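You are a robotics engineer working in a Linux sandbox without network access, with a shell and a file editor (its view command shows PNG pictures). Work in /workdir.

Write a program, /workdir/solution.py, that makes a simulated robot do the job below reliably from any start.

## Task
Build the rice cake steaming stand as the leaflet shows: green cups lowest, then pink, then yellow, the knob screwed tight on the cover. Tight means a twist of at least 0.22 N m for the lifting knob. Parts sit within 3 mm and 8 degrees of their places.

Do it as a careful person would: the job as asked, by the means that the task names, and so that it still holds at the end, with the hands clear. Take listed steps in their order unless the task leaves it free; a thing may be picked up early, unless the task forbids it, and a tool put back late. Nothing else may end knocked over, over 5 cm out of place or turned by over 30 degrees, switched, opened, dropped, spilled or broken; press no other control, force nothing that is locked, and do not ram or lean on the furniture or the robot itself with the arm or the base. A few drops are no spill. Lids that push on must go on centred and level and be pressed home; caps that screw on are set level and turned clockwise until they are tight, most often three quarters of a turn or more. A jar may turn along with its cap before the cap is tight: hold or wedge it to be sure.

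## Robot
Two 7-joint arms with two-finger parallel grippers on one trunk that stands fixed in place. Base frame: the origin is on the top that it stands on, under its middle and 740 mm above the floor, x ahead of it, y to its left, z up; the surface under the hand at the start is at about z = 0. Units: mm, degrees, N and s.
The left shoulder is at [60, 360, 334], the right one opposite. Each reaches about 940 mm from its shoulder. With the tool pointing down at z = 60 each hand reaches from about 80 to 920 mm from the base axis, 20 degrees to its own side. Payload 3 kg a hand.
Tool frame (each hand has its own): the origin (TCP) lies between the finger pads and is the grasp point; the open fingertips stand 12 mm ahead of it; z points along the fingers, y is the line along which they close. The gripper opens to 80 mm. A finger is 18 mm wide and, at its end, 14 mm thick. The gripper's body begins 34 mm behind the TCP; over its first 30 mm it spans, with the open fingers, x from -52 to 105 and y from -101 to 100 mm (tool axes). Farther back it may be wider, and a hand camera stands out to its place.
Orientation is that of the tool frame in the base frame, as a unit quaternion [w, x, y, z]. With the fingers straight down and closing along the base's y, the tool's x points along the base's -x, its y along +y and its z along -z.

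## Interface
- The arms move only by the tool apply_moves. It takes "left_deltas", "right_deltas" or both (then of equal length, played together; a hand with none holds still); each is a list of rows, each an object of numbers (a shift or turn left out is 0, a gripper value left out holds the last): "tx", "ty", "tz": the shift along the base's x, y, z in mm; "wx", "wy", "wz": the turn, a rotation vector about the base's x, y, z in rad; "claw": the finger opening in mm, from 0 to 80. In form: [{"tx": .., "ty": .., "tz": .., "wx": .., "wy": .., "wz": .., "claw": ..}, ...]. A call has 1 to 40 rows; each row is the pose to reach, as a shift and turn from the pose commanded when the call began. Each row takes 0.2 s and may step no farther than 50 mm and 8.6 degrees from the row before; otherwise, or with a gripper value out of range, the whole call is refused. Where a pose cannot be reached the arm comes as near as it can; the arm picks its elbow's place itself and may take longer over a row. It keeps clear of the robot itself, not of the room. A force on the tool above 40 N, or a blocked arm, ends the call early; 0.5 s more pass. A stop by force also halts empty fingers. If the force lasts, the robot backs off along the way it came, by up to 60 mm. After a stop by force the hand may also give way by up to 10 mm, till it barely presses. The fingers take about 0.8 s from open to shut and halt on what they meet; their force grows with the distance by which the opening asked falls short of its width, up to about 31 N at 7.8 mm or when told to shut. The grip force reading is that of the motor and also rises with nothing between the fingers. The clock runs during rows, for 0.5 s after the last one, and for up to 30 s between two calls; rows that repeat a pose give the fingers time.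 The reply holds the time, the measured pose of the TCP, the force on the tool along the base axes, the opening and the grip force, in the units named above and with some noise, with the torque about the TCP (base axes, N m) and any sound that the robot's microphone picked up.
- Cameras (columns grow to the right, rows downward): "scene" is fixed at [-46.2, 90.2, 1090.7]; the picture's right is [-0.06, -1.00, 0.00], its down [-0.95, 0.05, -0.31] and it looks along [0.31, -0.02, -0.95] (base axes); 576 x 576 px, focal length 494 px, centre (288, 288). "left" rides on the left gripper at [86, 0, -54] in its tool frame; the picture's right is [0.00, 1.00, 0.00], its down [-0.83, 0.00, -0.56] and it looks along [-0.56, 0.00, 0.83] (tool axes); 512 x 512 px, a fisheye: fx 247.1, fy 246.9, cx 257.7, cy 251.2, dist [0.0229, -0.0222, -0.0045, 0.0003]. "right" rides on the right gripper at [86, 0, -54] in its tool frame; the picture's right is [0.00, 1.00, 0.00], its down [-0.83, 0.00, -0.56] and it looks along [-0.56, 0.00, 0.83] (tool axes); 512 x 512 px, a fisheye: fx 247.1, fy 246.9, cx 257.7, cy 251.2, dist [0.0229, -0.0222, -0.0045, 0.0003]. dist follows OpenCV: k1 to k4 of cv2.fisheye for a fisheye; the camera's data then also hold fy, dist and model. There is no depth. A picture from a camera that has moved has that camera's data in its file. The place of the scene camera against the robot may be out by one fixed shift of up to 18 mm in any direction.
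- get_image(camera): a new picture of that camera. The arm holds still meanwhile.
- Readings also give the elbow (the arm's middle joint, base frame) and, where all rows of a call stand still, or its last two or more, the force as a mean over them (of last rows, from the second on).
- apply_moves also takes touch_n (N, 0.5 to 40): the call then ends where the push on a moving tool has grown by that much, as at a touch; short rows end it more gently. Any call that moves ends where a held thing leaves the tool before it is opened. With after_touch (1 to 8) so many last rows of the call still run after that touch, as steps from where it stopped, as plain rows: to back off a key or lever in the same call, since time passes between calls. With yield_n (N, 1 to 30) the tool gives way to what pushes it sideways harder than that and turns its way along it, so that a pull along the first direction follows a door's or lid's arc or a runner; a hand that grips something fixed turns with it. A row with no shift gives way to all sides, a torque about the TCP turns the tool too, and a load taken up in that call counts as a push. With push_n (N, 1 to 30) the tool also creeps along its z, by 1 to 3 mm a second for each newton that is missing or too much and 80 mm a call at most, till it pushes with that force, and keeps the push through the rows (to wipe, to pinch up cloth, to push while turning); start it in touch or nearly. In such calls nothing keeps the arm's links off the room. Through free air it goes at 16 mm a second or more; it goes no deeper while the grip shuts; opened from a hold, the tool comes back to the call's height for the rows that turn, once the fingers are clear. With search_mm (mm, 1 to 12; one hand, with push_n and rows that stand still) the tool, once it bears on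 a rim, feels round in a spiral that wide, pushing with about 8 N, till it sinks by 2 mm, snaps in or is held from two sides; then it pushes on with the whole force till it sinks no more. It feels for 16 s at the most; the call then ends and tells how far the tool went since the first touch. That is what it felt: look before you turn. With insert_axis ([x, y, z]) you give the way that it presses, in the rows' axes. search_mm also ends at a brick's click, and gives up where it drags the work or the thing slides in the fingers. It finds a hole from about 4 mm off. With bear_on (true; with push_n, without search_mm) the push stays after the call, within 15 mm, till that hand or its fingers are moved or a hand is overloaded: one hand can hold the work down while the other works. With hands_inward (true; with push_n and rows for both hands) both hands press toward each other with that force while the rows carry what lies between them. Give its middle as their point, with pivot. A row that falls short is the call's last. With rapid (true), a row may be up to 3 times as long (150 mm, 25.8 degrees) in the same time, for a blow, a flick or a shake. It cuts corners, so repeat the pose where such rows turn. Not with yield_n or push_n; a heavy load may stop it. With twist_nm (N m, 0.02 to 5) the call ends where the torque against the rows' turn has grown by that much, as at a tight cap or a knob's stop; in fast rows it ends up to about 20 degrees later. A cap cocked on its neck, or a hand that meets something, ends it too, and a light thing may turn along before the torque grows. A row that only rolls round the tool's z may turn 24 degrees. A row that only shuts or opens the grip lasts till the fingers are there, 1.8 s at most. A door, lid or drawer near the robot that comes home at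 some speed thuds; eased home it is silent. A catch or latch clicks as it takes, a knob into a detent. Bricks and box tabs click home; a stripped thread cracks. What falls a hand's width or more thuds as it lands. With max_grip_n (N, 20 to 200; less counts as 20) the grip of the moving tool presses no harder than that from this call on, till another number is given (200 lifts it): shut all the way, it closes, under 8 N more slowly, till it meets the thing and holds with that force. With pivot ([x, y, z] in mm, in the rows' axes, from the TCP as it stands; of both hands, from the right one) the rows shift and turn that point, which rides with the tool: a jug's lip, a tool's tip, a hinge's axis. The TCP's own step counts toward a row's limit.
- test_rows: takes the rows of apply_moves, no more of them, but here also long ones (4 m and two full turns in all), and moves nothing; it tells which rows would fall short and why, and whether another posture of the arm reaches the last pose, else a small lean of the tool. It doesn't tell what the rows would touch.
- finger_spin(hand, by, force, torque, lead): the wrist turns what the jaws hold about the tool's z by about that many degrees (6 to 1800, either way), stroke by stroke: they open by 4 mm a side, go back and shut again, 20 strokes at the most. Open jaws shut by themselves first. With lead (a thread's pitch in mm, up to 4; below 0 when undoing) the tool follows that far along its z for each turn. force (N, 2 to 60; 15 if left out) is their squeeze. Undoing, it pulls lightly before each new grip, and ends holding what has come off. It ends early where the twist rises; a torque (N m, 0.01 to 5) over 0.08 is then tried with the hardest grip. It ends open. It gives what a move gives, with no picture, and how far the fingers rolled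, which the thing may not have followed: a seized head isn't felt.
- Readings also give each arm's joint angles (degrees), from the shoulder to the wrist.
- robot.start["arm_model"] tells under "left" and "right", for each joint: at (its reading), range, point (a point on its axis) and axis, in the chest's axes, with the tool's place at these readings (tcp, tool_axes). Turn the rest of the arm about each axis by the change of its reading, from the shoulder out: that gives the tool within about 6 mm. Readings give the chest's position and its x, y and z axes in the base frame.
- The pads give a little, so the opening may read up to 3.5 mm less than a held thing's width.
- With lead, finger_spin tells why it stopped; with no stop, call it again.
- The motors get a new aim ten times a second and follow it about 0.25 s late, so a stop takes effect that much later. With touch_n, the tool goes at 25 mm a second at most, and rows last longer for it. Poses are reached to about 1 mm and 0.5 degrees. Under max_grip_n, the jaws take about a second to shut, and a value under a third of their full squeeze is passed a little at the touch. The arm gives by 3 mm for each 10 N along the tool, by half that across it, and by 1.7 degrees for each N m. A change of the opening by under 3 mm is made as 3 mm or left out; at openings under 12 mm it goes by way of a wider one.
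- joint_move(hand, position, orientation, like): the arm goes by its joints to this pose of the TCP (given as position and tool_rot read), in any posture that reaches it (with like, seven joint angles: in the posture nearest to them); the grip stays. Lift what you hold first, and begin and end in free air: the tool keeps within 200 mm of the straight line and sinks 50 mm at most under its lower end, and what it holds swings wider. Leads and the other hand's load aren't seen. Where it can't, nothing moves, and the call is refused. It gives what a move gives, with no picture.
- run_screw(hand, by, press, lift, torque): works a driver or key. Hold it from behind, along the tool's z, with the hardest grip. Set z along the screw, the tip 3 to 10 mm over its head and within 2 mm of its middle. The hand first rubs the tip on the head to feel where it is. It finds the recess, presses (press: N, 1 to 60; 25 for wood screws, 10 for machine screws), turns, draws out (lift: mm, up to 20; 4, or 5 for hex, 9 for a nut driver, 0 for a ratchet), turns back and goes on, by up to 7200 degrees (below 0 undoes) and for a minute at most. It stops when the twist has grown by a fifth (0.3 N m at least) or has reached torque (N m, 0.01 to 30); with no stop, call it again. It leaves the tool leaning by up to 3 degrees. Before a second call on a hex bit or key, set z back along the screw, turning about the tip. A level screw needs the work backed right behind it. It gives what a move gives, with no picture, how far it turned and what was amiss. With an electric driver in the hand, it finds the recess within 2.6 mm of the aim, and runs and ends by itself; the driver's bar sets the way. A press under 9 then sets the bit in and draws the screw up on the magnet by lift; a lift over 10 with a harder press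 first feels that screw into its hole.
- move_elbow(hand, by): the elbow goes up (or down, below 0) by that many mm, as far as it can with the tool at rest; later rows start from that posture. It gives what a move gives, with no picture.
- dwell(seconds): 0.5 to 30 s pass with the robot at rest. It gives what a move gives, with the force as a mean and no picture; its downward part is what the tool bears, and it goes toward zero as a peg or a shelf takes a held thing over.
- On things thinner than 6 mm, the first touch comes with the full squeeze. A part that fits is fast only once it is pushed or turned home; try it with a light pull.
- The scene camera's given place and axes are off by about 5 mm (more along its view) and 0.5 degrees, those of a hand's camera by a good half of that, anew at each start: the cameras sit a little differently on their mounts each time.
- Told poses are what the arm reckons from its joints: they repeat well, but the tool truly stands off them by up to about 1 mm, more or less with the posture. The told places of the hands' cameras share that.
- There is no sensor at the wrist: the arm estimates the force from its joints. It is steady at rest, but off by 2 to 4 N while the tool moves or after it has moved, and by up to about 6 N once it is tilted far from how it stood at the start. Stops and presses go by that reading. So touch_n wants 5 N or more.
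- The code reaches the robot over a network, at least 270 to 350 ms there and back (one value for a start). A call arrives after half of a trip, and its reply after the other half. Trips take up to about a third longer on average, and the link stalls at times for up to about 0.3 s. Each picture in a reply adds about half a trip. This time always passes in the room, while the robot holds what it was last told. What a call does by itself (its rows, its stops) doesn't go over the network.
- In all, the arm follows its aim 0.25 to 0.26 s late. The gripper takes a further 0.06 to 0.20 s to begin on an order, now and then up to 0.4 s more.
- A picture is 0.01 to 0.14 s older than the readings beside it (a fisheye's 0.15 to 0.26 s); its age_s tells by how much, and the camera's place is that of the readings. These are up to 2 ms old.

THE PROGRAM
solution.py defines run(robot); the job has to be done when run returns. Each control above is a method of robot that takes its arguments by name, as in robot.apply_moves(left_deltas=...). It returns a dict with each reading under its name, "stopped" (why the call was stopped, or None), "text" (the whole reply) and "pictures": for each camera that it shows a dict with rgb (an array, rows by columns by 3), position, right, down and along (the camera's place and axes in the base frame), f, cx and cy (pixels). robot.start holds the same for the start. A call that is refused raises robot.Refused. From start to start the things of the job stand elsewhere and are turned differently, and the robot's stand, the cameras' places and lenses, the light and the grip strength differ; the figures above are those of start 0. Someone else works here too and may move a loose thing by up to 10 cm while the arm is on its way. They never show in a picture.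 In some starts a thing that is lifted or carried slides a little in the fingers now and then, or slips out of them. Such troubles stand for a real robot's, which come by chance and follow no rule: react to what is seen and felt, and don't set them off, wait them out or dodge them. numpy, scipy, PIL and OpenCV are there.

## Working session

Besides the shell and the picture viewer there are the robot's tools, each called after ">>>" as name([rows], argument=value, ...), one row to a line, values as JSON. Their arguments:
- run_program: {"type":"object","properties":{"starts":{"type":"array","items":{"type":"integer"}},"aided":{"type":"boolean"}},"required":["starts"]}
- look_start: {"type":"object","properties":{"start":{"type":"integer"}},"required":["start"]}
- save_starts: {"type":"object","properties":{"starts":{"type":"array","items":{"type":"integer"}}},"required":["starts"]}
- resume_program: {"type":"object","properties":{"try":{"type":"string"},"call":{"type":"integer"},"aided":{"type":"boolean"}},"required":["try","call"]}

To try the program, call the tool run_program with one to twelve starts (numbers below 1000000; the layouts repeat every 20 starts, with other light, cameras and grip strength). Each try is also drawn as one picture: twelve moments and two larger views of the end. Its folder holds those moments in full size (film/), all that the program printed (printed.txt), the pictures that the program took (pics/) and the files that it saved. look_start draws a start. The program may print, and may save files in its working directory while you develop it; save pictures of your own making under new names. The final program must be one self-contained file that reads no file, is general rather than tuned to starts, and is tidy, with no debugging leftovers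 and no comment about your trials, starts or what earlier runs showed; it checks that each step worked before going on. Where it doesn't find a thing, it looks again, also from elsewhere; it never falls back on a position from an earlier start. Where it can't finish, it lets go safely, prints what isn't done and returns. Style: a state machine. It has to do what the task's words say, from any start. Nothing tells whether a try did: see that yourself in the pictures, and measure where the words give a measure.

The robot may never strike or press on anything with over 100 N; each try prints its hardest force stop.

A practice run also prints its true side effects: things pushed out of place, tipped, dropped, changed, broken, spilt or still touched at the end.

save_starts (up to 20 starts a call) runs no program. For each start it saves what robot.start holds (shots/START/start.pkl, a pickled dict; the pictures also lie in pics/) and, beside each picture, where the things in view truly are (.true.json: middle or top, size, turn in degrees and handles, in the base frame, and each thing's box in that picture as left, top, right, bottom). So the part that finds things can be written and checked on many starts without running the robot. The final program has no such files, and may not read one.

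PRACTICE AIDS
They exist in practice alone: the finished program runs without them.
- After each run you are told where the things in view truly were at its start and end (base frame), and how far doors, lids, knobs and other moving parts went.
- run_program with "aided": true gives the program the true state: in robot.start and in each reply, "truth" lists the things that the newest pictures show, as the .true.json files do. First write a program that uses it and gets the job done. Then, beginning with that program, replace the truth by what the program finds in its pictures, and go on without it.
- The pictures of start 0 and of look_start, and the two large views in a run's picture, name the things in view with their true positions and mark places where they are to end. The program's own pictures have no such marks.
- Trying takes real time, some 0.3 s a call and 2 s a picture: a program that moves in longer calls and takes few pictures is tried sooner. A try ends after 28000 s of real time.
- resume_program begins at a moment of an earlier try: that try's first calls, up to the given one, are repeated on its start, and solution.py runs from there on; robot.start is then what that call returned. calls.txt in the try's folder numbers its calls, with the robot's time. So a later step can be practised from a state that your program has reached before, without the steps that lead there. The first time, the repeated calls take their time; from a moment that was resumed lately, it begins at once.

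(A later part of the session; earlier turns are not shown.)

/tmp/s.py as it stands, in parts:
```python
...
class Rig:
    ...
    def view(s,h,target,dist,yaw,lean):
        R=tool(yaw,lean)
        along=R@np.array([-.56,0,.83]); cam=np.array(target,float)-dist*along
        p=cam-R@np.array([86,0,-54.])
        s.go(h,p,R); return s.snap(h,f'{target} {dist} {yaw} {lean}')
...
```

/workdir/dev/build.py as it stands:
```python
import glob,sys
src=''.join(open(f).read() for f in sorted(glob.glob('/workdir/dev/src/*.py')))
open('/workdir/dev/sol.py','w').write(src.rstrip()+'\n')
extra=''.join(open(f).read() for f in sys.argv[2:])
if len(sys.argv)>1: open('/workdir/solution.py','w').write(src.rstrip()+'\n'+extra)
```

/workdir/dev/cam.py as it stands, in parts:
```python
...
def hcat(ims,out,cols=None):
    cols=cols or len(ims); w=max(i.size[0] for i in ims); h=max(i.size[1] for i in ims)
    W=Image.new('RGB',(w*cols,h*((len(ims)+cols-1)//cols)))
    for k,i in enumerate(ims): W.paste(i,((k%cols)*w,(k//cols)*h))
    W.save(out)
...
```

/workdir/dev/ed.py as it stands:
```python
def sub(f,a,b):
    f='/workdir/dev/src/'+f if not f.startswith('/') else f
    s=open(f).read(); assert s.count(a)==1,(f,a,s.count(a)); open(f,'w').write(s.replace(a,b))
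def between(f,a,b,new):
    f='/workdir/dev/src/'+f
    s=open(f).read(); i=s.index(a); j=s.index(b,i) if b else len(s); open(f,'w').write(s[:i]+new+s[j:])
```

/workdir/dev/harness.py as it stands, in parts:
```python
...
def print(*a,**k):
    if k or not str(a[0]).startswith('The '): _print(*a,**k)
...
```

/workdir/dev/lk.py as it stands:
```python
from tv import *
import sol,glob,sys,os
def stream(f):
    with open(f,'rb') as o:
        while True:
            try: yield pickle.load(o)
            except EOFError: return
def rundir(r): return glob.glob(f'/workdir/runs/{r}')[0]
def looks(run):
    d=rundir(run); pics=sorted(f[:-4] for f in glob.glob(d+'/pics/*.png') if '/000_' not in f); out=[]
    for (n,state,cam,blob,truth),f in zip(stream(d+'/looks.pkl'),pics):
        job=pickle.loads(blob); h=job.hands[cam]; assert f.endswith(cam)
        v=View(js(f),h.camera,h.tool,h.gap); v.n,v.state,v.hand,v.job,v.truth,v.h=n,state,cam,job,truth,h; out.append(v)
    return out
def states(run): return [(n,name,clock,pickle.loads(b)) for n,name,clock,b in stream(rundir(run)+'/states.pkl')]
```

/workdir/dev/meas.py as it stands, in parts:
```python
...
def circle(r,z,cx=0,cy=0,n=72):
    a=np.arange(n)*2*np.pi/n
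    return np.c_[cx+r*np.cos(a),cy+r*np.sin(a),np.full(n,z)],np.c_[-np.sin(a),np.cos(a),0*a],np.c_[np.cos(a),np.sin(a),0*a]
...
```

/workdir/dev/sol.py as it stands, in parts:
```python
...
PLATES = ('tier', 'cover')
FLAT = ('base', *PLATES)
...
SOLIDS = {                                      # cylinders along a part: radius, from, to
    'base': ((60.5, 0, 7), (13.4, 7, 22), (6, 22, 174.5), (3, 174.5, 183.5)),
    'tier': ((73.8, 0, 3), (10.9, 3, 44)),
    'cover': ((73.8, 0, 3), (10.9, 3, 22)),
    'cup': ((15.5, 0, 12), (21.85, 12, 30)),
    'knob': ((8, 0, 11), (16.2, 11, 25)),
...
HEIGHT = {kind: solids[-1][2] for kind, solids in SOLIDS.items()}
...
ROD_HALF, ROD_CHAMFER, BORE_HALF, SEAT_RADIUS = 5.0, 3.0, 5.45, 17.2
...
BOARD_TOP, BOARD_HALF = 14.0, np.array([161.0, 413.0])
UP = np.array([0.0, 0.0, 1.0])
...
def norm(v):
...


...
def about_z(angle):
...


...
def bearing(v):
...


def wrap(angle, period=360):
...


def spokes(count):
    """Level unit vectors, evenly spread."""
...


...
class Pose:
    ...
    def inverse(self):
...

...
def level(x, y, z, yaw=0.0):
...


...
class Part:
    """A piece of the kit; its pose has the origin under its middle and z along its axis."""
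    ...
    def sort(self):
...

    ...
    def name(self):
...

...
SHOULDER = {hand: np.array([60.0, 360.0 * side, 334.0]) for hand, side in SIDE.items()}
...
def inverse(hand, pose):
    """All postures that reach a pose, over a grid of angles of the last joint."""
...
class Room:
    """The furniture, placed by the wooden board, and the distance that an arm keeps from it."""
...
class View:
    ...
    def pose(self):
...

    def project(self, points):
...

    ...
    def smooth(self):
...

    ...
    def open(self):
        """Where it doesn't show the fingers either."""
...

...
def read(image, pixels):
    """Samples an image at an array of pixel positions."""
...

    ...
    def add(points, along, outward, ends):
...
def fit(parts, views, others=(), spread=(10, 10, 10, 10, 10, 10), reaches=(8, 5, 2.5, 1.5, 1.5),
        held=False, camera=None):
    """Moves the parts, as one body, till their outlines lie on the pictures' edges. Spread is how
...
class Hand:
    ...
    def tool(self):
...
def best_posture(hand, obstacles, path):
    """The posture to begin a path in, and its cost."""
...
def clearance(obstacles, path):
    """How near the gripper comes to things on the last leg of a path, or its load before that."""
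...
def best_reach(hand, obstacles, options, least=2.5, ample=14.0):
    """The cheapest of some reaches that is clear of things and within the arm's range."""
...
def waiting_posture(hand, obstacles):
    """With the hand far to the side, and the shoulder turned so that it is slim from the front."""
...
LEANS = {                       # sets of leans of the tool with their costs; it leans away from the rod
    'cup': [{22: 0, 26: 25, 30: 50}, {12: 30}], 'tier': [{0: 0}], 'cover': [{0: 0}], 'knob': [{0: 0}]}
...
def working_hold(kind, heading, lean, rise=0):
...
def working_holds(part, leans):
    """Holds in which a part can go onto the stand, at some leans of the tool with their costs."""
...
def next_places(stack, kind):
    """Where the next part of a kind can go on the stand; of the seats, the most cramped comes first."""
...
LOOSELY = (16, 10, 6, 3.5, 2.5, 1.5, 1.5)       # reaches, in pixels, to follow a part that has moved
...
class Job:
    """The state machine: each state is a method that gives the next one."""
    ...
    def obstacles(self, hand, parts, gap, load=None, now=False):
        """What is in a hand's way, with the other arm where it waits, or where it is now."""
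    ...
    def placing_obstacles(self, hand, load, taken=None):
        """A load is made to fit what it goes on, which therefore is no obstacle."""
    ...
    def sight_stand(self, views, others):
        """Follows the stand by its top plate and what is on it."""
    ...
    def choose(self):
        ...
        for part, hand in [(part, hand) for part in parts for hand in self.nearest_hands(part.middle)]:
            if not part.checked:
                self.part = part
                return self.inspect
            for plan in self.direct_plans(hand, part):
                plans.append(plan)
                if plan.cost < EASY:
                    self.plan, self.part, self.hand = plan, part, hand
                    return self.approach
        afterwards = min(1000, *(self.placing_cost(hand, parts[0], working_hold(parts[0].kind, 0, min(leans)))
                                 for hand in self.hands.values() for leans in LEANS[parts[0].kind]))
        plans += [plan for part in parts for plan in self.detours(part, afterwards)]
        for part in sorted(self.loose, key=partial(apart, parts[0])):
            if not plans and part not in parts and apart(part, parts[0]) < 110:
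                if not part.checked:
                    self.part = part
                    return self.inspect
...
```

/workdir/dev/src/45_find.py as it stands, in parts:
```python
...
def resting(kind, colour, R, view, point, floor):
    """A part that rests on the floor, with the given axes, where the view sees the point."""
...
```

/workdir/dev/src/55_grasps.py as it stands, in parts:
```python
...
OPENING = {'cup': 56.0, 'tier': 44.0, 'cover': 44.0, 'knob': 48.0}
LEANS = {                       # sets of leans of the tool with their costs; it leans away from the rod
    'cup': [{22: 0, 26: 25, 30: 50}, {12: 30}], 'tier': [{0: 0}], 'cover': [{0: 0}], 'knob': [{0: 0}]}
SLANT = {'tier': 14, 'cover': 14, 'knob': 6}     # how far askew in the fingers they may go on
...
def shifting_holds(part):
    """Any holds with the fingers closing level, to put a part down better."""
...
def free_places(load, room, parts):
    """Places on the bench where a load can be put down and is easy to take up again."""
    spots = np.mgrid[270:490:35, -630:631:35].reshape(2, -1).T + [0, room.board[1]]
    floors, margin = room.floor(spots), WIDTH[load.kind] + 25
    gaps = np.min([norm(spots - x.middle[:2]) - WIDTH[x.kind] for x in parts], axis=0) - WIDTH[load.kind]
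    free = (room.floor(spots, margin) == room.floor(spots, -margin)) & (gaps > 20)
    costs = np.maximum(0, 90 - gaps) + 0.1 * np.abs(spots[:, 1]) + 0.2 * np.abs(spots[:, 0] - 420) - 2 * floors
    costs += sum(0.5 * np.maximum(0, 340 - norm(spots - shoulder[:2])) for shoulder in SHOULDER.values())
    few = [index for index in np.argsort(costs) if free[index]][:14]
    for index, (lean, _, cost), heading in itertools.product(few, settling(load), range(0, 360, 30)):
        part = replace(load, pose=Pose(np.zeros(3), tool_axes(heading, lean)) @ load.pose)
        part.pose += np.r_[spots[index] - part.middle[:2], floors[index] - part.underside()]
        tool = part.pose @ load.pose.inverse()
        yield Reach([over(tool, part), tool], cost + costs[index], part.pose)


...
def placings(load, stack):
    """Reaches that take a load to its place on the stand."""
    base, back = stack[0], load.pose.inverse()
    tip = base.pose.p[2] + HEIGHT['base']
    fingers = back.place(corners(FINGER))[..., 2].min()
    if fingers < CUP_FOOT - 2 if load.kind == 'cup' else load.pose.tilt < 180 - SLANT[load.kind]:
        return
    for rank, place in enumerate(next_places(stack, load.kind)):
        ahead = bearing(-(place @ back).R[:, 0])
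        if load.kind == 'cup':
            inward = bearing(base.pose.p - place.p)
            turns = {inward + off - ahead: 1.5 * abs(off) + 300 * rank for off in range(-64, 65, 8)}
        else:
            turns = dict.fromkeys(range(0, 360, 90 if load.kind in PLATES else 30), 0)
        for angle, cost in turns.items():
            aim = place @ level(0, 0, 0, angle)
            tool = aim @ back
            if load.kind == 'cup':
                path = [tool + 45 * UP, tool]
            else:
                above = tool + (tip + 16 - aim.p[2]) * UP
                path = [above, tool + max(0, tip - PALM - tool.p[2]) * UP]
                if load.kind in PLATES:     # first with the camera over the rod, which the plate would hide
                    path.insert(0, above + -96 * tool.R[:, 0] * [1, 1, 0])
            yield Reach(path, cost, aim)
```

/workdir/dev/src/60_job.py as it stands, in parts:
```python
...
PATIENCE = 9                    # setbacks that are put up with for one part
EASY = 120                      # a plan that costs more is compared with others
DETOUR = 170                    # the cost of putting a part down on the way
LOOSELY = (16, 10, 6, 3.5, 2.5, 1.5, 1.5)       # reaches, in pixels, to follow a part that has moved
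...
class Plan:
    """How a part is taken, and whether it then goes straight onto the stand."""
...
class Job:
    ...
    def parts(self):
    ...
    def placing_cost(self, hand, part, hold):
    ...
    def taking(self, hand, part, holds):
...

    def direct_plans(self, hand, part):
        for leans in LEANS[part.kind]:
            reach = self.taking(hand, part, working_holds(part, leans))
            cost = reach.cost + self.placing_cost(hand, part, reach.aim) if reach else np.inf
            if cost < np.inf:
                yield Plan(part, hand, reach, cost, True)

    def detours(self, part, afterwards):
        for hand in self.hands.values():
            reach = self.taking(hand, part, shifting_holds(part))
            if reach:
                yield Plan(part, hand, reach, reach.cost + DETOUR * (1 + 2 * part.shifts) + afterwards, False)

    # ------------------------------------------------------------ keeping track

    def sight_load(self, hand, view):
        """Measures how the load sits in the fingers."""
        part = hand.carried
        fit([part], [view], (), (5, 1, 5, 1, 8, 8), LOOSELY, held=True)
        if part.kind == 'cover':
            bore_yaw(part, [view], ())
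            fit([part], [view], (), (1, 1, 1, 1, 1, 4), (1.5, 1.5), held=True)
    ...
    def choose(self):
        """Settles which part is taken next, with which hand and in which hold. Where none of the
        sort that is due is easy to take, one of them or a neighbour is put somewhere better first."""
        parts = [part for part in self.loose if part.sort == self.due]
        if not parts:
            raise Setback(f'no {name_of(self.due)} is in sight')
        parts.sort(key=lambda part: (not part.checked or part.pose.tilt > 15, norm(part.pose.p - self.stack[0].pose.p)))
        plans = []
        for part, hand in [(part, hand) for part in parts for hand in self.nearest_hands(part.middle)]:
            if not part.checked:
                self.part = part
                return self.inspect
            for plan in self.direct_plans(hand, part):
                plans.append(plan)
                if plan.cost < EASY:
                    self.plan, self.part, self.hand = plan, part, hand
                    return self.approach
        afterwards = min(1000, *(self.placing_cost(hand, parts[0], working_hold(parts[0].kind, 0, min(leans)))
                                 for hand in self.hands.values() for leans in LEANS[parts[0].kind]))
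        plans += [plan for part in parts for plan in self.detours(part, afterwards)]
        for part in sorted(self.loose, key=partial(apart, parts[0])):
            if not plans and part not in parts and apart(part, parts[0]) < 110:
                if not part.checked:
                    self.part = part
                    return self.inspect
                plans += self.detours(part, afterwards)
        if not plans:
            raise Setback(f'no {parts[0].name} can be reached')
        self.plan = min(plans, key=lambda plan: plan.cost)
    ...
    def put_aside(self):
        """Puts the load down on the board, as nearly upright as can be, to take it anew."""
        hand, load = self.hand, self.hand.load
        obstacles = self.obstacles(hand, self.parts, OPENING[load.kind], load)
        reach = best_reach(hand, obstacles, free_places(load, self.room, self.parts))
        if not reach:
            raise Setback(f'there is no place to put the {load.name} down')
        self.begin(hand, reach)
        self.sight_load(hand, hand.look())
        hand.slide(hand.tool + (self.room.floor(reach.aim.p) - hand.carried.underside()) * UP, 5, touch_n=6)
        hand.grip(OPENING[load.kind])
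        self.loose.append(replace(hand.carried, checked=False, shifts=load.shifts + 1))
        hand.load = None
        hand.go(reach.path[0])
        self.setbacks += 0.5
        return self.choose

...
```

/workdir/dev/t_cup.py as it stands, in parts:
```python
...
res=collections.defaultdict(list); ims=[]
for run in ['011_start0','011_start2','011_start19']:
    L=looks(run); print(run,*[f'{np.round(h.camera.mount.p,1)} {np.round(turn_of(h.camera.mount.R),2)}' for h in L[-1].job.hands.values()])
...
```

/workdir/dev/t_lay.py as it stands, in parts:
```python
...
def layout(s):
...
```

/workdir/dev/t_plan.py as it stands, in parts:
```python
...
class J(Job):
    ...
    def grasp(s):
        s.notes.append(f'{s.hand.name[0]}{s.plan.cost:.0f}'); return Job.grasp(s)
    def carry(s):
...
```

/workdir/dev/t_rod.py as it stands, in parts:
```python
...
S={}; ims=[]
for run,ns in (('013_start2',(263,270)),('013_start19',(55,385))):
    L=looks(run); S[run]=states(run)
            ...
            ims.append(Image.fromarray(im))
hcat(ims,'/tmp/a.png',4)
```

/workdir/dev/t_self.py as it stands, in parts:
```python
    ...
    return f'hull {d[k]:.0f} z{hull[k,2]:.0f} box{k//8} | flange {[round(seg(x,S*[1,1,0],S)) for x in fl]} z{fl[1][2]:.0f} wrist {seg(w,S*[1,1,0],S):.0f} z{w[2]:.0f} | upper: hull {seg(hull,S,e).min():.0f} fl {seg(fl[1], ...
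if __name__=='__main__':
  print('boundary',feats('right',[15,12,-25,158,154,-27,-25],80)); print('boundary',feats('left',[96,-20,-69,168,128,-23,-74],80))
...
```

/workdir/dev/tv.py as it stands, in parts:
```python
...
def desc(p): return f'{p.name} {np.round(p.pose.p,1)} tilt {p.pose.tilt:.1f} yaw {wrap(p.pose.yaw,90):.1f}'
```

```bash
cd /workdir/dev; python3 - <<'EOF'
from ed import *
between('60_job.py','        plans = []\n        for part, hand in','        for part in sorted(self.loose, key=partial','''        kind = parts[0].kind
        ways = [(self.placing_cost(hand, parts[0], working_hold(kind, 0, min(leans))) + min(leans.values()), hand, leans)
                for hand in self.hands.values() for leans in LEANS[kind]]
        ways.sort(key=lambda way: way[0])
        afterwards, plans = min(1000, ways[0][0]), []
        for part, (placing, hand, leans) in itertools.product(parts, ways):
            if not part.checked:
                self.part = part
                return self.inspect
            if kind in PLATES or placing < min([np.inf] + [plan.cost for plan in plans]):
                plans += self.direct_plans(hand, part, leans)
            if plans and plans[-1].cost < afterwards + EASY:
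                break
        if min([np.inf] + [plan.cost for plan in plans]) > afterwards + DETOUR:
            plans += [plan for part in parts for plan in self.detours(part, afterwards)]
''')
between('60_job.py','    def direct_plans(','    def detours(','''    def direct_plans(self, hand, part, leans):
        reach = self.taking(hand, part, working_holds(part, leans))
        cost = reach.cost + self.placing_cost(hand, part, reach.aim) if reach else np.inf
        return [Plan(part, hand, reach, cost, True)] if cost < np.inf else []

''')
sub('60_job.py','EASY = 120                      # a plan that costs more is compared with others','EASY = 80                       # a part that costs more to take is compared with others')
sub('/workdir/dev/t_plan.py',"s.notes.append(f'{s.hand.name[0]}{s.plan.cost:.0f}');","s.notes.append(f'{s.hand.name[0]}{s.plan.cost:.0f}'); V and print('  ',len(s.stack),s.notes[-1],desc(s.part),s.plan.direct,flush=True) if os.environ.get('W') else 0;")
EOF
python3 build.py; W=1 V=90 timeout 200 python3 t_plan.py 7 2>&1 | sed 's/, /,/g' | cut -c1-260
```

```text
   1 l246 tier [528.9 595.8  14. ] tilt 0.0 yaw -11.9 False
   1 l414 tier [208.7 608.5  13.9] tilt 9.7 yaw -26.4 False
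      1 take l tier [203,608,49] [-23,7,-34,166,-33,23,-24] lean 20 dis 111
    1 Setback: the left arm finds no clear way.
    1 Setback: the left arm finds no clear way.
   1 r277 tier [ 375. -352.    0.] tilt 0.0 yaw 3.6 True
      1 take r tier [375,-352,36] [-94,-36,117,160,87,32,-61] lean 0 dis 255
   2 r323 green cup [429.   25.8  14. ] tilt 0.0 yaw -0.2 True
    2 Setback: the right arm finds no clear way.
    2 Setback: the right arm finds no clear way.
   3 r499 green cup [186.9 179.4   0. ] tilt 0.0 yaw 0.0 True
   4 l470 green cup [ 283.  -179.4    8.5] tilt 40.0 yaw 0.0 True
   5 r1318 green cup [ 370.  -172.6   10.6] tilt 56.0 yaw 0.0 False
      5 take r green cup [370,-190,25] [38,17,-4,153,94,16,-148] lean 18 dis 90
   5 r1563 green cup [ 410. -317.    0.] tilt 0.0 yaw -30.0 False
   5 r1892 green cup [ 445. -352.    0.] tilt 0.0 yaw 40.0 False
   5 r2232 green cup [ 445. -352.    0.] tilt 0.0 yaw 30.0 False
   5 r2572 green cup [ 445. -352.    0.] tilt 0.0 yaw 20.0 False
   5 r2912 green cup [ 445. -352.    0.] tilt 0.0 yaw 10.0 False
   5 r3252 green cup [ 445. -352.    0.] tilt 0.0 yaw 0.0 False
   5 r3592 green cup [ 445. -352.    0.] tilt 0.0 yaw -10.0 False
   5 r3932 green cup [ 445. -352.    0.] tilt 0.0 yaw -20.0 False
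   5 r4272 green cup [ 445. -352.    0.] tilt 0.0 yaw -30.0 False
   5 r4612 green cup [ 445. -352.    0.] tilt 0.0 yaw -40.0 False
   5 r4952 green cup [ 445. -352.    0.] tilt 0.0 yaw 40.0 False
   5 r5292 green cup [ 445. -352.    0.] tilt 0.0 yaw 30.0 False
   5 r5632 green cup [ 445. -352.    0.] tilt 0.0 yaw 20.0 False
   5 r5972 green cup [ 445. -352.    0.] tilt 0.0 yaw 10.0 False
   5 r6312 green cup [ 445. -352.    0.] tilt 0.0 yaw 0.0 False
   5 r6652 green cup [ 445. -352.    0.] tilt 0.0 yaw -10.0 False
   5 r6992 green cup [ 445. -352.    0.] tilt 0.0 yaw -20.0 False
   5 r7332 green cup [ 445. -352.    0.] tilt 0.0 yaw -30.0 False
    5 Not done: green cup,tier,pink cup,pink cup,pink cup,pink cup,tier,yellow cup,yellow cup,yellow cup,yellow cup,cover,knob
7 5 153s calls 369 trav 8343 slack 5 twist 117 l246[shift tier [528.9 595.8  14. ] tilt 0.0 yaw -11.9] l414[shift tier [208.7 608.5  13.9] tilt 9.7 yaw -26.4][shift tier [208.7 608.5  13.9] tilt 9.7 yaw -26.4][shift tier [208.7 608.5  13.9] tilt 9.7 yaw -26.4]
```

```bash
cd /workdir/dev; cat > t_seat.py <<'EOF'
from t_lay import *
s=int(sys.argv[1]); ntier=int(sys.argv[2])
d=pickle.load(open(f'/workdir/shots/{s}/start.pkl','rb'))
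class R: start=d
job=Job(R); b,F=layout(s); job.room=Room(b,job.room.tripod); job.stack=[p for p in F if p.kind=='base']
if len(sys.argv)>3: job.stack[0].pose=level(*map(float,sys.argv[3:5]),14,float(sys.argv[5]))
for h in job.hands.values(): h.home=waiting_posture(h,job.obstacles(h,[],80)); print(h.home.round())
for i in range(ntier): job.stack.append(Part('tier',next_places(job.stack,'tier')[0]))
place=next_places(job.stack,'cup')[0]; base=job.stack[0]; print(place.p)
for hand in job.hands.values():
  for lean in (4,8,12,16,22,-22):
    load=Part('cup',working_hold('cup',0,lean).inverse()); ob=job.placing_obstacles(hand,load); back=load.pose.inverse(); row=[]
    for off in range(-72,73,8):
        aim=place@level(0,0,0,bearing(base.pose.p-place.p)+off+180*(lean<0)); tool=aim@back; path=[tool+45*UP,tool]
        g=clearance(ob,path)
        if g>1:
            q,c=best_posture(hand,ob,path)
            row.append(f'{off}:{g:.0f}/{c:.0f}' if c<1e4 else f'{off}:x')
    print(hand.name,lean,*row)
EOF
python3 t_seat.py 7 1; python3 t_seat.py 7 3
```

```text
[-10. -45. -50. 140. -34.  75.  29.]
[ -0. -27.   5. 142.   2.  65.  -2.]
[275.15193191 287.84174747  27.        ]
left 4
left 8 -48:x -40:x 40:x
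left 12 -56:4/404 -48:7/356 -40:3/328 40:x 48:x 56:x
left 16 -64:3/469 -56:8/410 -48:8/348 -40:3/309 -16:x -8:x 0:x 8:x 16:x 40:x 48:x 56:x 64:x
left 22 -64:3/505 -56:8/433 -48:8/359 -40:4/305 -32:4/381 -24:x -16:x -8:x 0:x 8:x 16:x 24:x 32:x 40:x 48:x 56:x 64:x
left -22 -64:3/510 -56:8/438 -48:12/364 -40:12/311 -32:6/383 32:x 40:x 48:x 56:x 64:x
right 4
right 8 -48:x -40:x 40:x
right 12 -56:4/179 -48:7/165 -40:3/159 40:x 48:x 56:x
right 16 -64:3/151 -56:8/200 -48:8/240 -40:x -16:x -8:x 0:x 8:x 16:x 40:x 48:x 56:x 64:x
right 22 -64:3/211 -56:x -48:x -40:x -32:x -24:x -16:x -8:x 0:x 8:x 16:x 24:x 32:x 40:x 48:x 56:x 64:x
right -22 -64:3/165 -56:x -48:x -40:x -32:x 32:x 40:x 48:x 56:x 64:x
[-10. -45. -50. 140. -34.  75.  29.]
[ -0. -27.   5. 142.   2.  65.  -2.]
[275.15193191 287.84174747 115.        ]
left 4 -56:x -48:x -40:x 40:x 48:x 56:x
left 8 -64:x -56:x -48:x -40:x 40:x 48:8/654 56:7/658 64:1/664
left 12 -64:x -56:x -48:x -40:x -16:1/654 -8:x 0:x 8:x 40:x 48:x 56:x 64:x
left 16 -64:x -56:x -48:x -40:x -8:x 0:x 8:x 16:x 24:x 32:x 40:x 48:x 56:x 64:x
left 22 -64:x -56:x -48:x -40:x 0:x 8:x 16:x 24:x 32:x 40:x 48:x 56:x 64:x
left -22 -64:x -56:x -48:x -40:x 0:x 8:x 16:x 24:x 32:x 40:x 48:x 56:x 64:x
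right 4 -56:5/92 -48:8/95 -40:3/98 40:3/112 48:8/90 56:5/93
right 8 -64:2/97 -56:7/104 -48:8/112 -40:4/117 40:x 48:8/117 56:7/92 64:1/98
right 12 -64:4/110 -56:10/121 -48:9/130 -40:5/139 0:x 8:x 40:x 48:x 56:x 64:x
right 16 -64:3/123 -56:9/144 -48:11/156 -40:5/191 8:x 16:x 24:x 32:x 40:x 48:x 56:x 64:x
right 22 -64:3/140 -56:8/168 -48:x -40:x 16:x 24:x 32:x 40:x 48:x 56:x 64:x
right -22 -64:3/126 -56:8/279 -48:x -40:x 16:x 24:x 32:x 40:x 48:x 56:x 64:x
```

```bash
cd /workdir/dev; python3 - <<'EOF'
from ed import *
between('60_job.py','    def detours(','    # ------------------------------------------------------------ keeping','''    def setting_down(self, hand, load, taken=None):
        others = [other for other in self.parts if other is not taken]
        obstacles = self.obstacles(hand, others, OPENING[load.kind], load)
        return best_reach(hand, obstacles, free_places(load, self.room, others))

    def detours(self, part, afterwards):
        for hand in self.hands.values():
            reach = self.taking(hand, part, shifting_holds(part))
            onward = reach and self.setting_down(hand, replace(part, pose=reach.aim.inverse()), part)
            if onward:
                yield Plan(part, hand, reach, reach.cost + onward.cost + DETOUR * (1 + 2 * part.shifts) + afterwards, False)

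''')
sub('60_job.py','''        obstacles = self.obstacles(hand, self.parts, OPENING[load.kind], load)
        reach = best_reach(hand, obstacles, free_places(load, self.room, self.parts))
''','''        reach = self.setting_down(hand, load)
''')
sub('60_job.py','min(1000, ways[0][0])','min(5000, ways[0][0])')
sub('60_job.py','DETOUR = 170 ','DETOUR = 130 ')
sub('55_grasps.py','+ 300 * rank','+ 1000 * rank')
sub('55_grasps.py',"{12: 30}]","{12: 30}, {5: 45}]")
sub('55_grasps.py','''    costs = np.maximum(0, 90 - gaps) + 0.1 * np.abs(spots[:, 1]) + 0.2 * np.abs(spots[:, 0] - 420) - 2 * floors
    costs += sum(0.5 * np.maximum(0, 340 - norm(spots - shoulder[:2])) for shoulder in SHOULDER.values())
''','''    costs = np.maximum(0, 90 - gaps) + 0.2 * np.abs(spots[:, 0] - 420) + 2 * (BOARD_TOP - floors)
    costs += sum(np.maximum(0, np.abs(norm(spots - shoulder[:2]) - 560) - 150) for shoulder in SHOULDER.values())
''')
EOF
python3 build.py; W=1 V=90 timeout 300 python3 t_plan.py 7 2>&1 | sed 's/, /,/g' | cut -c1-200 & V=90 timeout 300 python3 t_plan.py 16 2>&1 | sed 's/, /,/g' | cut -c1-460 > /tmp/o16; wait; cat /tmp/o16
```

```text
   1 l459 tier [528.9 595.8  14. ] tilt 0.0 yaw -11.9 True
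      1 put  l tier [305,250,166] [-23,-56,66,174,62,59,47] lean 0 dis 350
   2 r373 green cup [429.   25.8  14. ] tilt 0.0 yaw -0.2 True
   3 r185 green cup [186.9 179.4   0. ] tilt 0.0 yaw 0.0 True
   4 l219 green cup [ 283.  -179.4    8.5] tilt 40.0 yaw 0.0 True
   5 r216 green cup [ 370.  -172.6   10.6] tilt 56.0 yaw 0.0 True
   6 l700 tier [208.7 608.5  13.9] tilt 9.7 yaw -26.4 False
      6 take l tier [203,608,49] [-15,8,-41,166,-30,22,-26] lean 20 dis 119
   6 r260 tier [ 375. -282.    0.] tilt 0.0 yaw -26.4 True
      6 take r tier [375,-282,36] [-81,-38,116,158,86,34,-58] lean 0 dis 250
   7 r317 pink cup [372.8 133.5  14. ] tilt 0.0 yaw 1.6 True
   8 r135 pink cup [460.2  95.7  14. ] tilt 0.0 yaw -0.2 True
   9 l189 pink cup [ 200.8 -150.6    0. ] tilt 0.0 yaw -0.1 True
   10 r111 pink cup [ 473.8 -197.1    0. ] tilt 0.0 yaw -0.2 True
   11 l620 tier [295.3 418.2  14. ] tilt 0.0 yaw -0.1 False
      11 take l tier [295,418,50] [-59,16,25,157,-151,-6,76] lean 10 dis 307
   11 r86 tier [410.  68.  14.] tilt 0.0 yaw 9.9 True
   12 r292 yellow cup [457.2 186.9  14. ] tilt 0.0 yaw 0.4 True
   13 r124 yellow cup [233.5  27.9  14. ] tilt 0.0 yaw -0.0 True
   14 l147 yellow cup [370.  -41.5  14. ] tilt 0.0 yaw 0.5 True
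   15 r80 yellow cup [435.  -60.4  14. ] tilt 0.0 yaw 0.6 True
   16 l243 cover [456.5 417.9  14. ] tilt 0.0 yaw 0.6 False
   16 r76 cover [410.  33.  14.] tilt 0.0 yaw 40.6 True
   17 r177 knob [550.8 258.8   0. ] tilt 0.0 yaw -0.0 True
7 18 83s calls 383 trav 9802 slack 0 twist 151 l459 r373 r185 l219 r216 l700[shift tier [208.7 608.5  13.9] tilt 9.7 yaw -26.4] r260 r317 r135 l189 r111 l620[shift tier [295.3 418.2  14. ] tilt 0.0 ya
      6 put  l tier [305,151,165] [103,-54,-75,164,-65,60,14] lean 0 dis 130
      11 take l tier [224,537,50] [-25,17,-35,157,-134,-13,-203] lean 0 dis 391
      11 put  l tier [305,151,166] [104,-57,-76,164,-67,62,-15] lean 0 dis 131
      15 take r yellow cup [188,63,31] [22,32,41,142,-53,23,110] lean 2 dis 126
16 18 54s calls 373 trav 9016 slack 1 twist 163 r133 r217 r146 l164 l1066[shift green cup [ 236.  -274.9   10.2] tilt 54.0 yaw 0.0] r75 l195 r207 r115 l132 l112 l608 r194 r80 l134 r501[shift yellow cup [205.3  63.   10.4] tilt 55.0 yaw 0.0] r77 r139 r110
```

```bash
cd /workdir/dev; cat > t_tip.py <<'EOF'
from lk import *
def tipviews(runs):
    for run in runs:
        for v in looks(run):
            if v.state=='carry' and v.h.load and v.h.load.kind in PLATES:
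                base=v.job.stack[0]
                if norm((v.pose.p-base.pose.p)[:2])<40: v.run=run; yield v
def rect(v,c,z,half=12,n=160):
    g=np.linspace(-half,half,n); X,Y=np.meshgrid(g,g); P=np.stack([c[0]-Y,c[1]-X,0*X+z],-1)
    return cv2.remap(v.rgb,v.project(P).astype(np.float32),None,cv2.INTER_CUBIC)
if __name__=='__main__':
    ims=[]; V=list(tipviews(['013_start2','013_start3','013_start14','013_start15','013_start19']))
    pickle.dump([(v.run,v.n) for v in V],open('/tmp/tips.pkl','wb'))
    seen=set()
    for v in V:
        key=(v.run,len(v.job.stack))
        if key in seen: continue
        seen.add(key); base=v.job.stack[0]
        im=np.clip(rect(v,base.pose.p,188.5),0,255).astype(np.uint8).copy()
        cv2.putText(im,f'{v.run[9:]} {v.n} s{len(v.job.stack)}',(2,12),0,0.45,(255,0,255),1); ims.append(Image.fromarray(im))
        print(v.run,v.n,np.round(v.pose.p-base.pose.p*[1,1,0]),end='; ')
    hcat(ims,'/tmp/a.png',6)
EOF
python3 t_tip.py
```

```text
013_start2 57 [  9.  -6. 301.]; 013_start2 167 [ 10.  -5. 301.]; 013_start2 263 [  1.  -2. 294.]; 013_start3 74 [  9.  -5. 301.]; 013_start3 194 [  9.   1. 301.]; 013_start14 57 [  3.   7. 308.]; 013_start14 251 [  9.  -0. 306.]; 013_start15 58 [ -1.   7. 308.]; 013_start15 353 [ 10.  -1. 301.]; 013_start15 491 [  7.  -7. 301.]; 013_start15 637 [  9.   2. 283.]; 013_start19 55 [  0.   9. 307.]; 013_start19 158 [  9.  -3. 297.]; 013_start19 268 [  1. -10. 296.]; 013_start19 374 [  9.  -5. 279.]; 
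```

View /tmp/a.png

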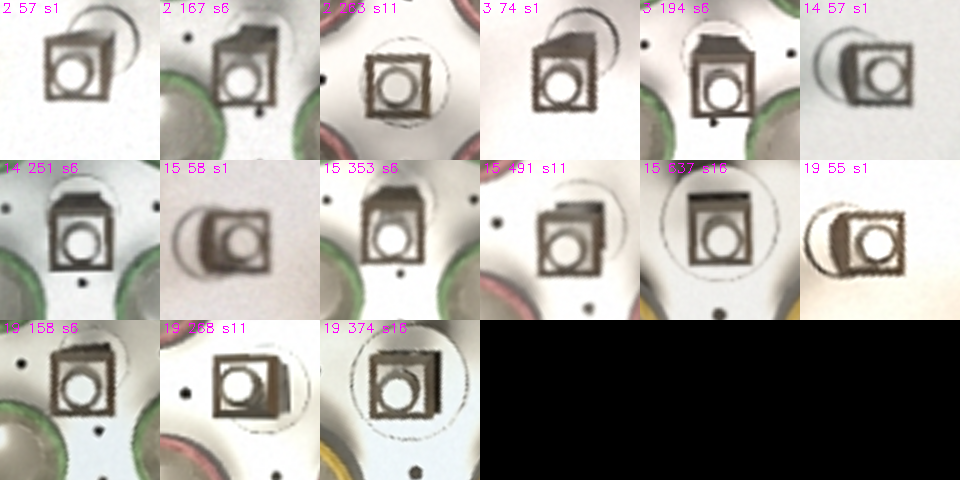

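```bash
cd /workdir/dev; cat > t_bore.py <<'EOF'
from t_tip import *
ims=[]
for run in ['013_start15','013_start19','011_start19']:
    S=states(run)
    for v in looks(run):
        j=v.job
        if v.state=='approach' and j.part.kind=='cover':
            jj=[x for n,name,c,x in S if n>=v.n][0]; p=jj.part
        elif v.state=='carry' and v.h.load and v.h.load.kind=='cover':
            jj=[x for n,name,c,x in S if n>=v.n][0]; p=replace(jj.hands[v.hand].load,pose=v.tool@jj.hands[v.hand].load.pose)
        else: continue
        c=p.pose.place(22*UP); px=v.project(c); sz=70; sc=200/sz; lo=px-sz/2
        im=cv2.warpAffine(v.rgb.astype(np.uint8),np.array([[sc,0,-lo[0]*sc],[0,sc,-lo[1]*sc]]),(200,200),flags=cv2.INTER_CUBIC)
        cv2.putText(im,f'{run[9:]} {v.n} {v.state}',(2,12),0,0.45,(255,0,255),1); ims.append(Image.fromarray(im))
        im=np.clip(rect(v,c,c[2],14,200),0,255).astype(np.uint8).copy()
        for k in p.pose.place(BORE_HALF*np.sqrt(2)*spokes(4)+22*UP): cv2.circle(im,(int(100-(k[1]-c[1])*200/28),int(100-(k[0]-c[0])*200/28)),2,(255,0,255),-1)
        ims.append(Image.fromarray(im)); print(v.n,desc(p),[(x['yaw']) for x in v.truth if 'cover' in x['name']])
hcat(ims[:18],'/tmp/a.png',6)
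EOF
python3 t_bore.py
```

```text
632 cover [555.2 152.9   9.9] tilt 8.4 yaw -3.0 [158.0]
637 cover [401.3  55.6 213.8] tilt 0.2 yaw -19.8 [164.0]
640 cover [344.6 -35.7 213.6] tilt 0.2 yaw -0.4 [95.0]
647 cover [347.6 -37.7 213. ] tilt 0.4 yaw 9.0 [97.0]
649 cover [336.2 -42.2 214.3] tilt 0.3 yaw 1.4 [90.0]
656 cover [334.7 -42.7 214. ] tilt 0.5 yaw -5.4 [89.0]
663 cover [345.3 -39.2 213.7] tilt 0.5 yaw 6.6 [95.0]
670 cover [335.  -42.7 212.9] tilt 0.4 yaw -0.4 [89.0]
677 cover [336.  -43.5 214.5] tilt 0.1 yaw -2.9 [89.0]
684 cover [340.7 -40.8 213.7] tilt 0.4 yaw 5.5 [93.0]
691 cover [332.1 -43.2 213.6] tilt 0.1 yaw -6.9 [87.0]
698 cover [342.5 -39.4 214.1] tilt 0.2 yaw 6.1 [94.0]
369 cover [515.8 101.6  13.9] tilt 0.0 yaw 0.4 [89.0]
374 cover [389.3 -97.2 213.5] tilt 0.1 yaw -7.9 [89.0]
376 cover [396.7 -85.8 213.6] tilt 0.1 yaw 6.9 [97.0]
378 cover [391.3 -97.1 214.1] tilt 0.1 yaw -5.3 [90.0]
385 cover [395.7 -88.9 214.1] tilt 0.4 yaw 1.1 [95.0]
392 cover [394.2 -89.7 213.7] tilt 1.0 yaw -2.2 [94.0]
399 cover [396.  -85.3 214.8] tilt 1.1 yaw 2.5 [96.0]
```

View /tmp/a.png

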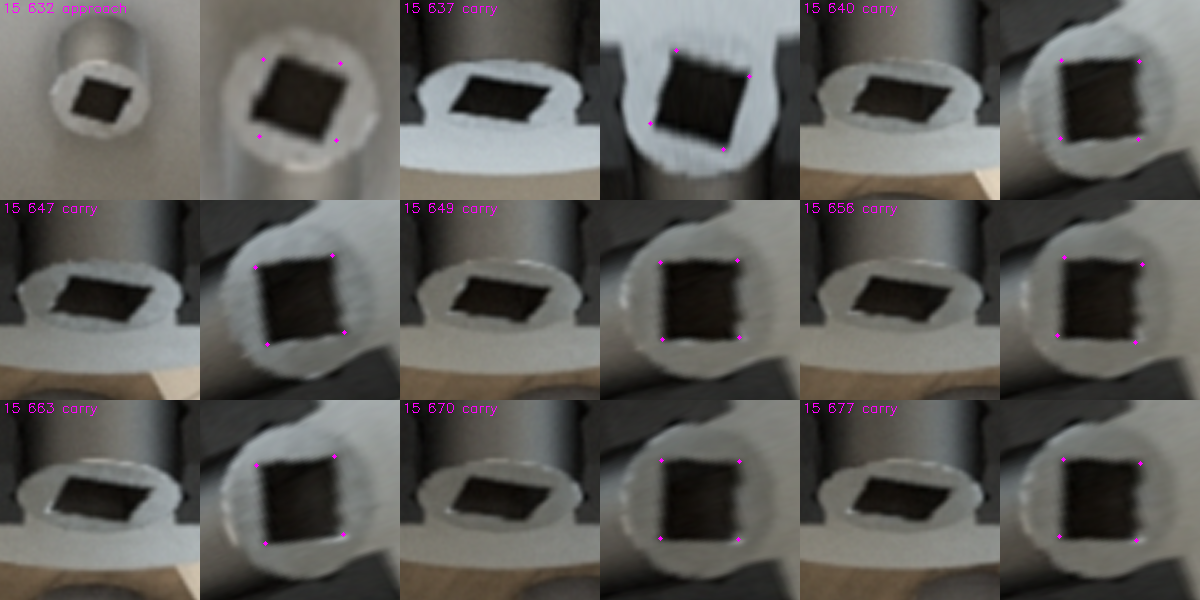

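```bash
cd /workdir/dev; python3 - <<'EOF'
from ed import *
between('45_find.py','def bore_yaw(','def resting(','''def square_marks(half, z):
    return (about_z(90.0 * np.arange(4)) @ np.linspace([half, -0.8 * half, z], [half, 0.8 * half, z], 8).T
            ).transpose(0, 2, 1).reshape(-1, 3)


def match_marks(views, pose, bright, dark, shift, spin):
    """Shifts and turns a pose in its own plane till some points lie on bright spots of the
    pictures, and others on dark ones. Gives the pose and the contrast between them."""
    steps = np.mgrid[-1:1:13j, -1:1:13j, -1:1:13j].reshape(3, -1).T * [shift, shift, spin]
    for trials in (steps, steps / 4, steps / 16):
        def shade(marks):
            points = pose.place((trials * [1, 1, 0])[:, None] + marks @ about_z(-trials[:, 2]))
            return np.mean([np.log(read(view.smooth[..., 1], view.project(points)) + 20).mean(1) for view in views], 0)

        contrast = shade(bright) - shade(dark)
        x, y, yaw = trials[contrast.argmax()]
        pose = pose @ level(x, y, 0, yaw)
    return pose, contrast.max()


def bore_yaw(plate, view):
    """How far the plate's square bore is turned from where it was thought to be."""
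    top = HEIGHT[plate.kind]
    pose, _ = match_marks([view], plate.pose, square_marks(BORE_HALF + 0.6, top), square_marks(BORE_HALF - 0.6, top), 2, 45)
    return (plate.pose.inverse() @ pose).yaw


def find_tip(base, view, spin):
    """Where the base stands, as told by the dark chamfers round the rod's end and round its stud."""
    end, top = SOLIDS['base'][3][1:]
    bright = np.r_[square_marks(3.2, end), square_marks(5.6, end - 3)[::2], 1.6 * spokes(16) + top * UP]
    dark = np.r_[square_marks(4.35, end - 1.5), square_marks(4.35, end - 1.5)[::2], 2.75 * spokes(16) + (top - 0.5) * UP]
    return match_marks([view], base.pose, bright, dark, 4, spin)


''')
EOF
grep -n "bore_yaw" src/*; python3 build.py; cat > t_tip2.py <<'EOF'
from t_tip import *
ims=[]; seen=set()
for v in tipviews(['013_start2','013_start3','013_start14','013_start15','013_start19']):
    base=v.job.stack[0]; base.pose=level(*base.pose.p[:2],14,base.pose.yaw); b0=base.pose
    load=v.h.carried; fit([load],[v],(),(5,1,5,1,8,8),LOOSELY,held=True)
    v.job.sight_stand([v],[*v.job.parts,load]); top=[p for p in v.job.stack if p.kind in FLAT][-1]
    pose,c=find_tip(base,v,45); tr=[x for x in v.truth if 'stand foot' in x['name']]
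    print(v.run[9:],v.n,len(v.job.stack),f'c {c:.2f}',pose.p[:2].round(1),f'{wrap(pose.yaw,90):.1f} top',(top.pose.p[:2]-pose.p[:2]).round(1),f'{wrap(top.pose.yaw,90):.1f}',[(x['centre'][:2],wrap(x['yaw'],90)) for x in tr],f'| load yaw {wrap(load.pose.yaw,90):.1f} bore {wrap(load.pose.yaw+bore_yaw(load,v),90):.1f}',[wrap(x['yaw'],90) for x in v.truth if x['centre'][2]>200])
    key=(v.run,len(v.job.stack))
    if key in seen: continue
    seen.add(key); im=np.clip(rect(v,pose.p,188.5),0,255).astype(np.uint8).copy()
    for k in pose.place(3.75*np.sqrt(2)*spokes(4)): cv2.circle(im,(int(80-(k[1]-pose.p[1])*160/24),int(80-(k[0]-pose.p[0])*160/24)),1,(255,0,255),-1)
    ims.append(Image.fromarray(im))
hcat(ims,'/tmp/a.png',8)
EOF
python3 t_tip2.py | sed 's/, /,/g; s/  */ /g'
```

```text
src/45_find.py:62:def bore_yaw(plate, view):
src/60_job.py:139:            bore_yaw(part, [view], ())
src/60_job.py:214:            bore_yaw(base, views, ())
2 57 1 c 0.40 [306.1 -50. ] -0.6 top [-0.2 0.2] -0.1 [] | load yaw 1.1 bore 2.0 [1.0]
2 167 6 c 0.36 [305.8 -50.1] -3.4 top [ 0.8 -0.2] -1.7 [] | load yaw -3.2 bore -3.2 [-3.0]
2 263 11 c 0.48 [304.7 -49.3] -0.1 top [ 0.7 -1.1] -0.9 [] | load yaw -2.0 bore -2.9 [-2.0]
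2 270 11 c 0.50 [304.7 -49.7] 0.1 top [ 0.7 -1.1] -0.9 [] | load yaw -1.5 bore -2.4 [-2.0]
2 277 11 c 0.48 [304.8 -49.6] 0.2 top [ 0.7 -1. ] -0.9 [] | load yaw 0.3 bore -0.6 [0.0]
2 284 11 c 0.51 [304.5 -49.8] 0.3 top [ 0.6 -0.9] -1.4 [] | load yaw 0.2 bore -0.7 [0.0]
2 291 11 c 0.51 [304.5 -49.5] -0.5 top [ 0.6 -1.1] -1.3 [] | load yaw 1.0 bore 1.0 [1.0]
2 298 11 c 0.53 [304.3 -49.7] 0.4 top [ 0.7 -1. ] -1.3 [] | load yaw 1.8 bore 0.9 [2.0]
2 305 11 c 0.49 [304.5 -49.4] -0.0 top [ 0.6 -1. ] -1.2 [] | load yaw 0.8 bore -0.1 [1.0]
2 312 11 c 0.47 [304.7 -49.7] 0.0 top [ 0.6 -0.9] -1.2 [] | load yaw -0.1 bore 0.8 [0.0]
2 319 11 c 0.50 [304.8 -49.7] 0.4 top [ 0.6 -1.1] -1.2 [] | load yaw 1.2 bore 1.6 [1.0]
2 326 11 c 0.49 [304.5 -49.8] 0.0 top [ 0.6 -1. ] -1.2 [] | load yaw 0.6 bore -0.3 [0.0]
3 74 1 c 0.48 [304.7 49.8] -0.5 top [-0.1 -0. ] 1.4 [] | load yaw 0.0 bore -0.9 [0.0]
3 194 6 c 0.47 [305.1 50.3] 0.6 top [-0.6 0.7] -3.5 [] | load yaw 1.5 bore 1.1 [2.0]
3 201 6 c 0.49 [304.5 50.1] 0.4 top [-0.5 0.7] -3.7 [] | load yaw 1.4 bore 2.3 [1.0]
14 57 1 c 0.37 [305.5 0.9] -0.6 top [-0.1 -0.2] 0.8 [] | load yaw -0.0 bore -0.0 [0.0]
14 251 6 c 0.46 [3.052e+02 3.000e-01] 1.0 top [-1. 0.1] -0.3 [] | load yaw 0.7 bore -0.7 [1.0]
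15 58 1 c 0.29 [304.9 51.5] -0.2 top [-0.1 -0.3] 0.7 [] | load yaw 0.4 bore 1.8 [0.0]
15 353 6 c 0.38 [306.3 51. ] -1.0 top [-0.5 -0.1] 0.1 [] | load yaw 0.6 bore 1.1 [0.0]
15 491 11 c 0.39 [306.4 50.4] -1.6 top [0.3 0.6] 2.1 [] | load yaw 0.1 bore -1.8 [0.0]
15 498 11 c 0.39 [306.2 50.5] 0.4 top [0.6 0.5] 2.2 [] | load yaw 0.6 bore 0.2 [1.0]
15 505 11 c 0.36 [306.2 50.5] -0.4 top [0.5 0.6] 2.1 [] | load yaw 1.3 bore 1.3 [1.0]
15 637 16 c 0.43 [306.3 51. ] -0.0 top [0.7 0.4] 1.5 [] | load yaw 1.1 bore -17.2 [-16.0]
15 640 16 c 0.40 [306.2 50.1] 0.7 top [ 0.4 -0.7] 2.6 [] | load yaw 2.3 bore 3.7 [5.0]
15 647 16 c 0.41 [306.5 50.2] 0.8 top [ 0.3 -0.6] 1.8 [] | load yaw 2.8 bore 7.0 [7.0]
15 649 16 c 0.40 [306.2 50.2] 2.1 top [ 0.2 -1. ] 2.4 [] | load yaw 1.3 bore -1.5 [0.0]
15 656 16 c 0.40 [306.3 50.2] 1.7 top [ 0.1 -1.1] 2.3 [] | load yaw 0.4 bore -2.0 [-1.0]
15 663 16 c 0.41 [306.4 50. ] -0.2 top [ 0.2 -1. ] 2.3 [] | load yaw 0.7 bore 5.4 [5.0]
15 670 16 c 0.39 [306.3 50.1] 3.0 top [ 0. -1.] 2.3 [] | load yaw -0.3 bore -2.6 [-1.0]
15 677 16 c 0.38 [306.4 50. ] 1.9 top [ 0.1 -1. ] 2.3 [] | load yaw 0.0 bore -2.3 [-1.0]
15 684 16 c 0.41 [306.5 50.2] 1.7 top [ 0. -1.] 2.4 [] | load yaw -0.4 bore 2.9 [3.0]
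15 691 16 c 0.41 [306.3 50.2] 2.3 top [ 0.2 -1. ] 2.5 [] | load yaw -1.0 bore -4.2 [-3.0]
15 698 16 c 0.41 [306.2 50.8] 2.3 top [ 0.3 -0.9] 2.2 [] | load yaw 0.1 bore 4.8 [4.0]
19 55 1 c 0.46 [305. -49.] 0.2 top [-0.1 -0.1] 0.7 [] | load yaw 0.7 bore 1.2 [1.0]
19 62 1 c 0.47 [305. -49.3] -1.0 top [-0.1 0. ] 0.4 [] | load yaw 0.9 bore 1.8 [1.0]
19 158 6 c 0.50 [307. -50.1] -0.5 top [-1.4 0.4] 2.4 [] | load yaw 0.4 bore -0.1 [0.0]
19 268 11 c 0.49 [306.5 -50.2] 0.1 top [0.1 0.4] 1.7 [] | load yaw 0.4 bore 0.4 [0.0]
19 374 16 c 0.48 [306.7 -50.1] -0.9 top [ 0. -0.2] -0.3 [] | load yaw 0.7 bore -0.7 [-1.0]
19 376 16 c 0.46 [306.5 -50.7] -0.1 top [ 0.1 -0.1] 0.2 [] | load yaw 1.0 bore 8.0 [7.0]
19 378 16 c 0.46 [306.7 -50.1] 0.8 top [ 0. -0.1] -0.2 [] | load yaw 0.4 bore 0.4 [0.0]
19 385 16 c 0.47 [306.8 -50.1] 0.2 top [-0. -0.2] -0.2 [] | load yaw 1.0 bore 5.7 [5.0]
19 392 16 c 0.49 [306.7 -50. ] -0.7 top [-0. -0.1] -0.3 [] | load yaw 0.4 bore 4.2 [4.0]
19 399 16 c 0.47 [306.9 -50. ] 0.3 top [ 0. -0.2] -0.3 [] | load yaw 2.1 bore 5.8 [6.0]
```

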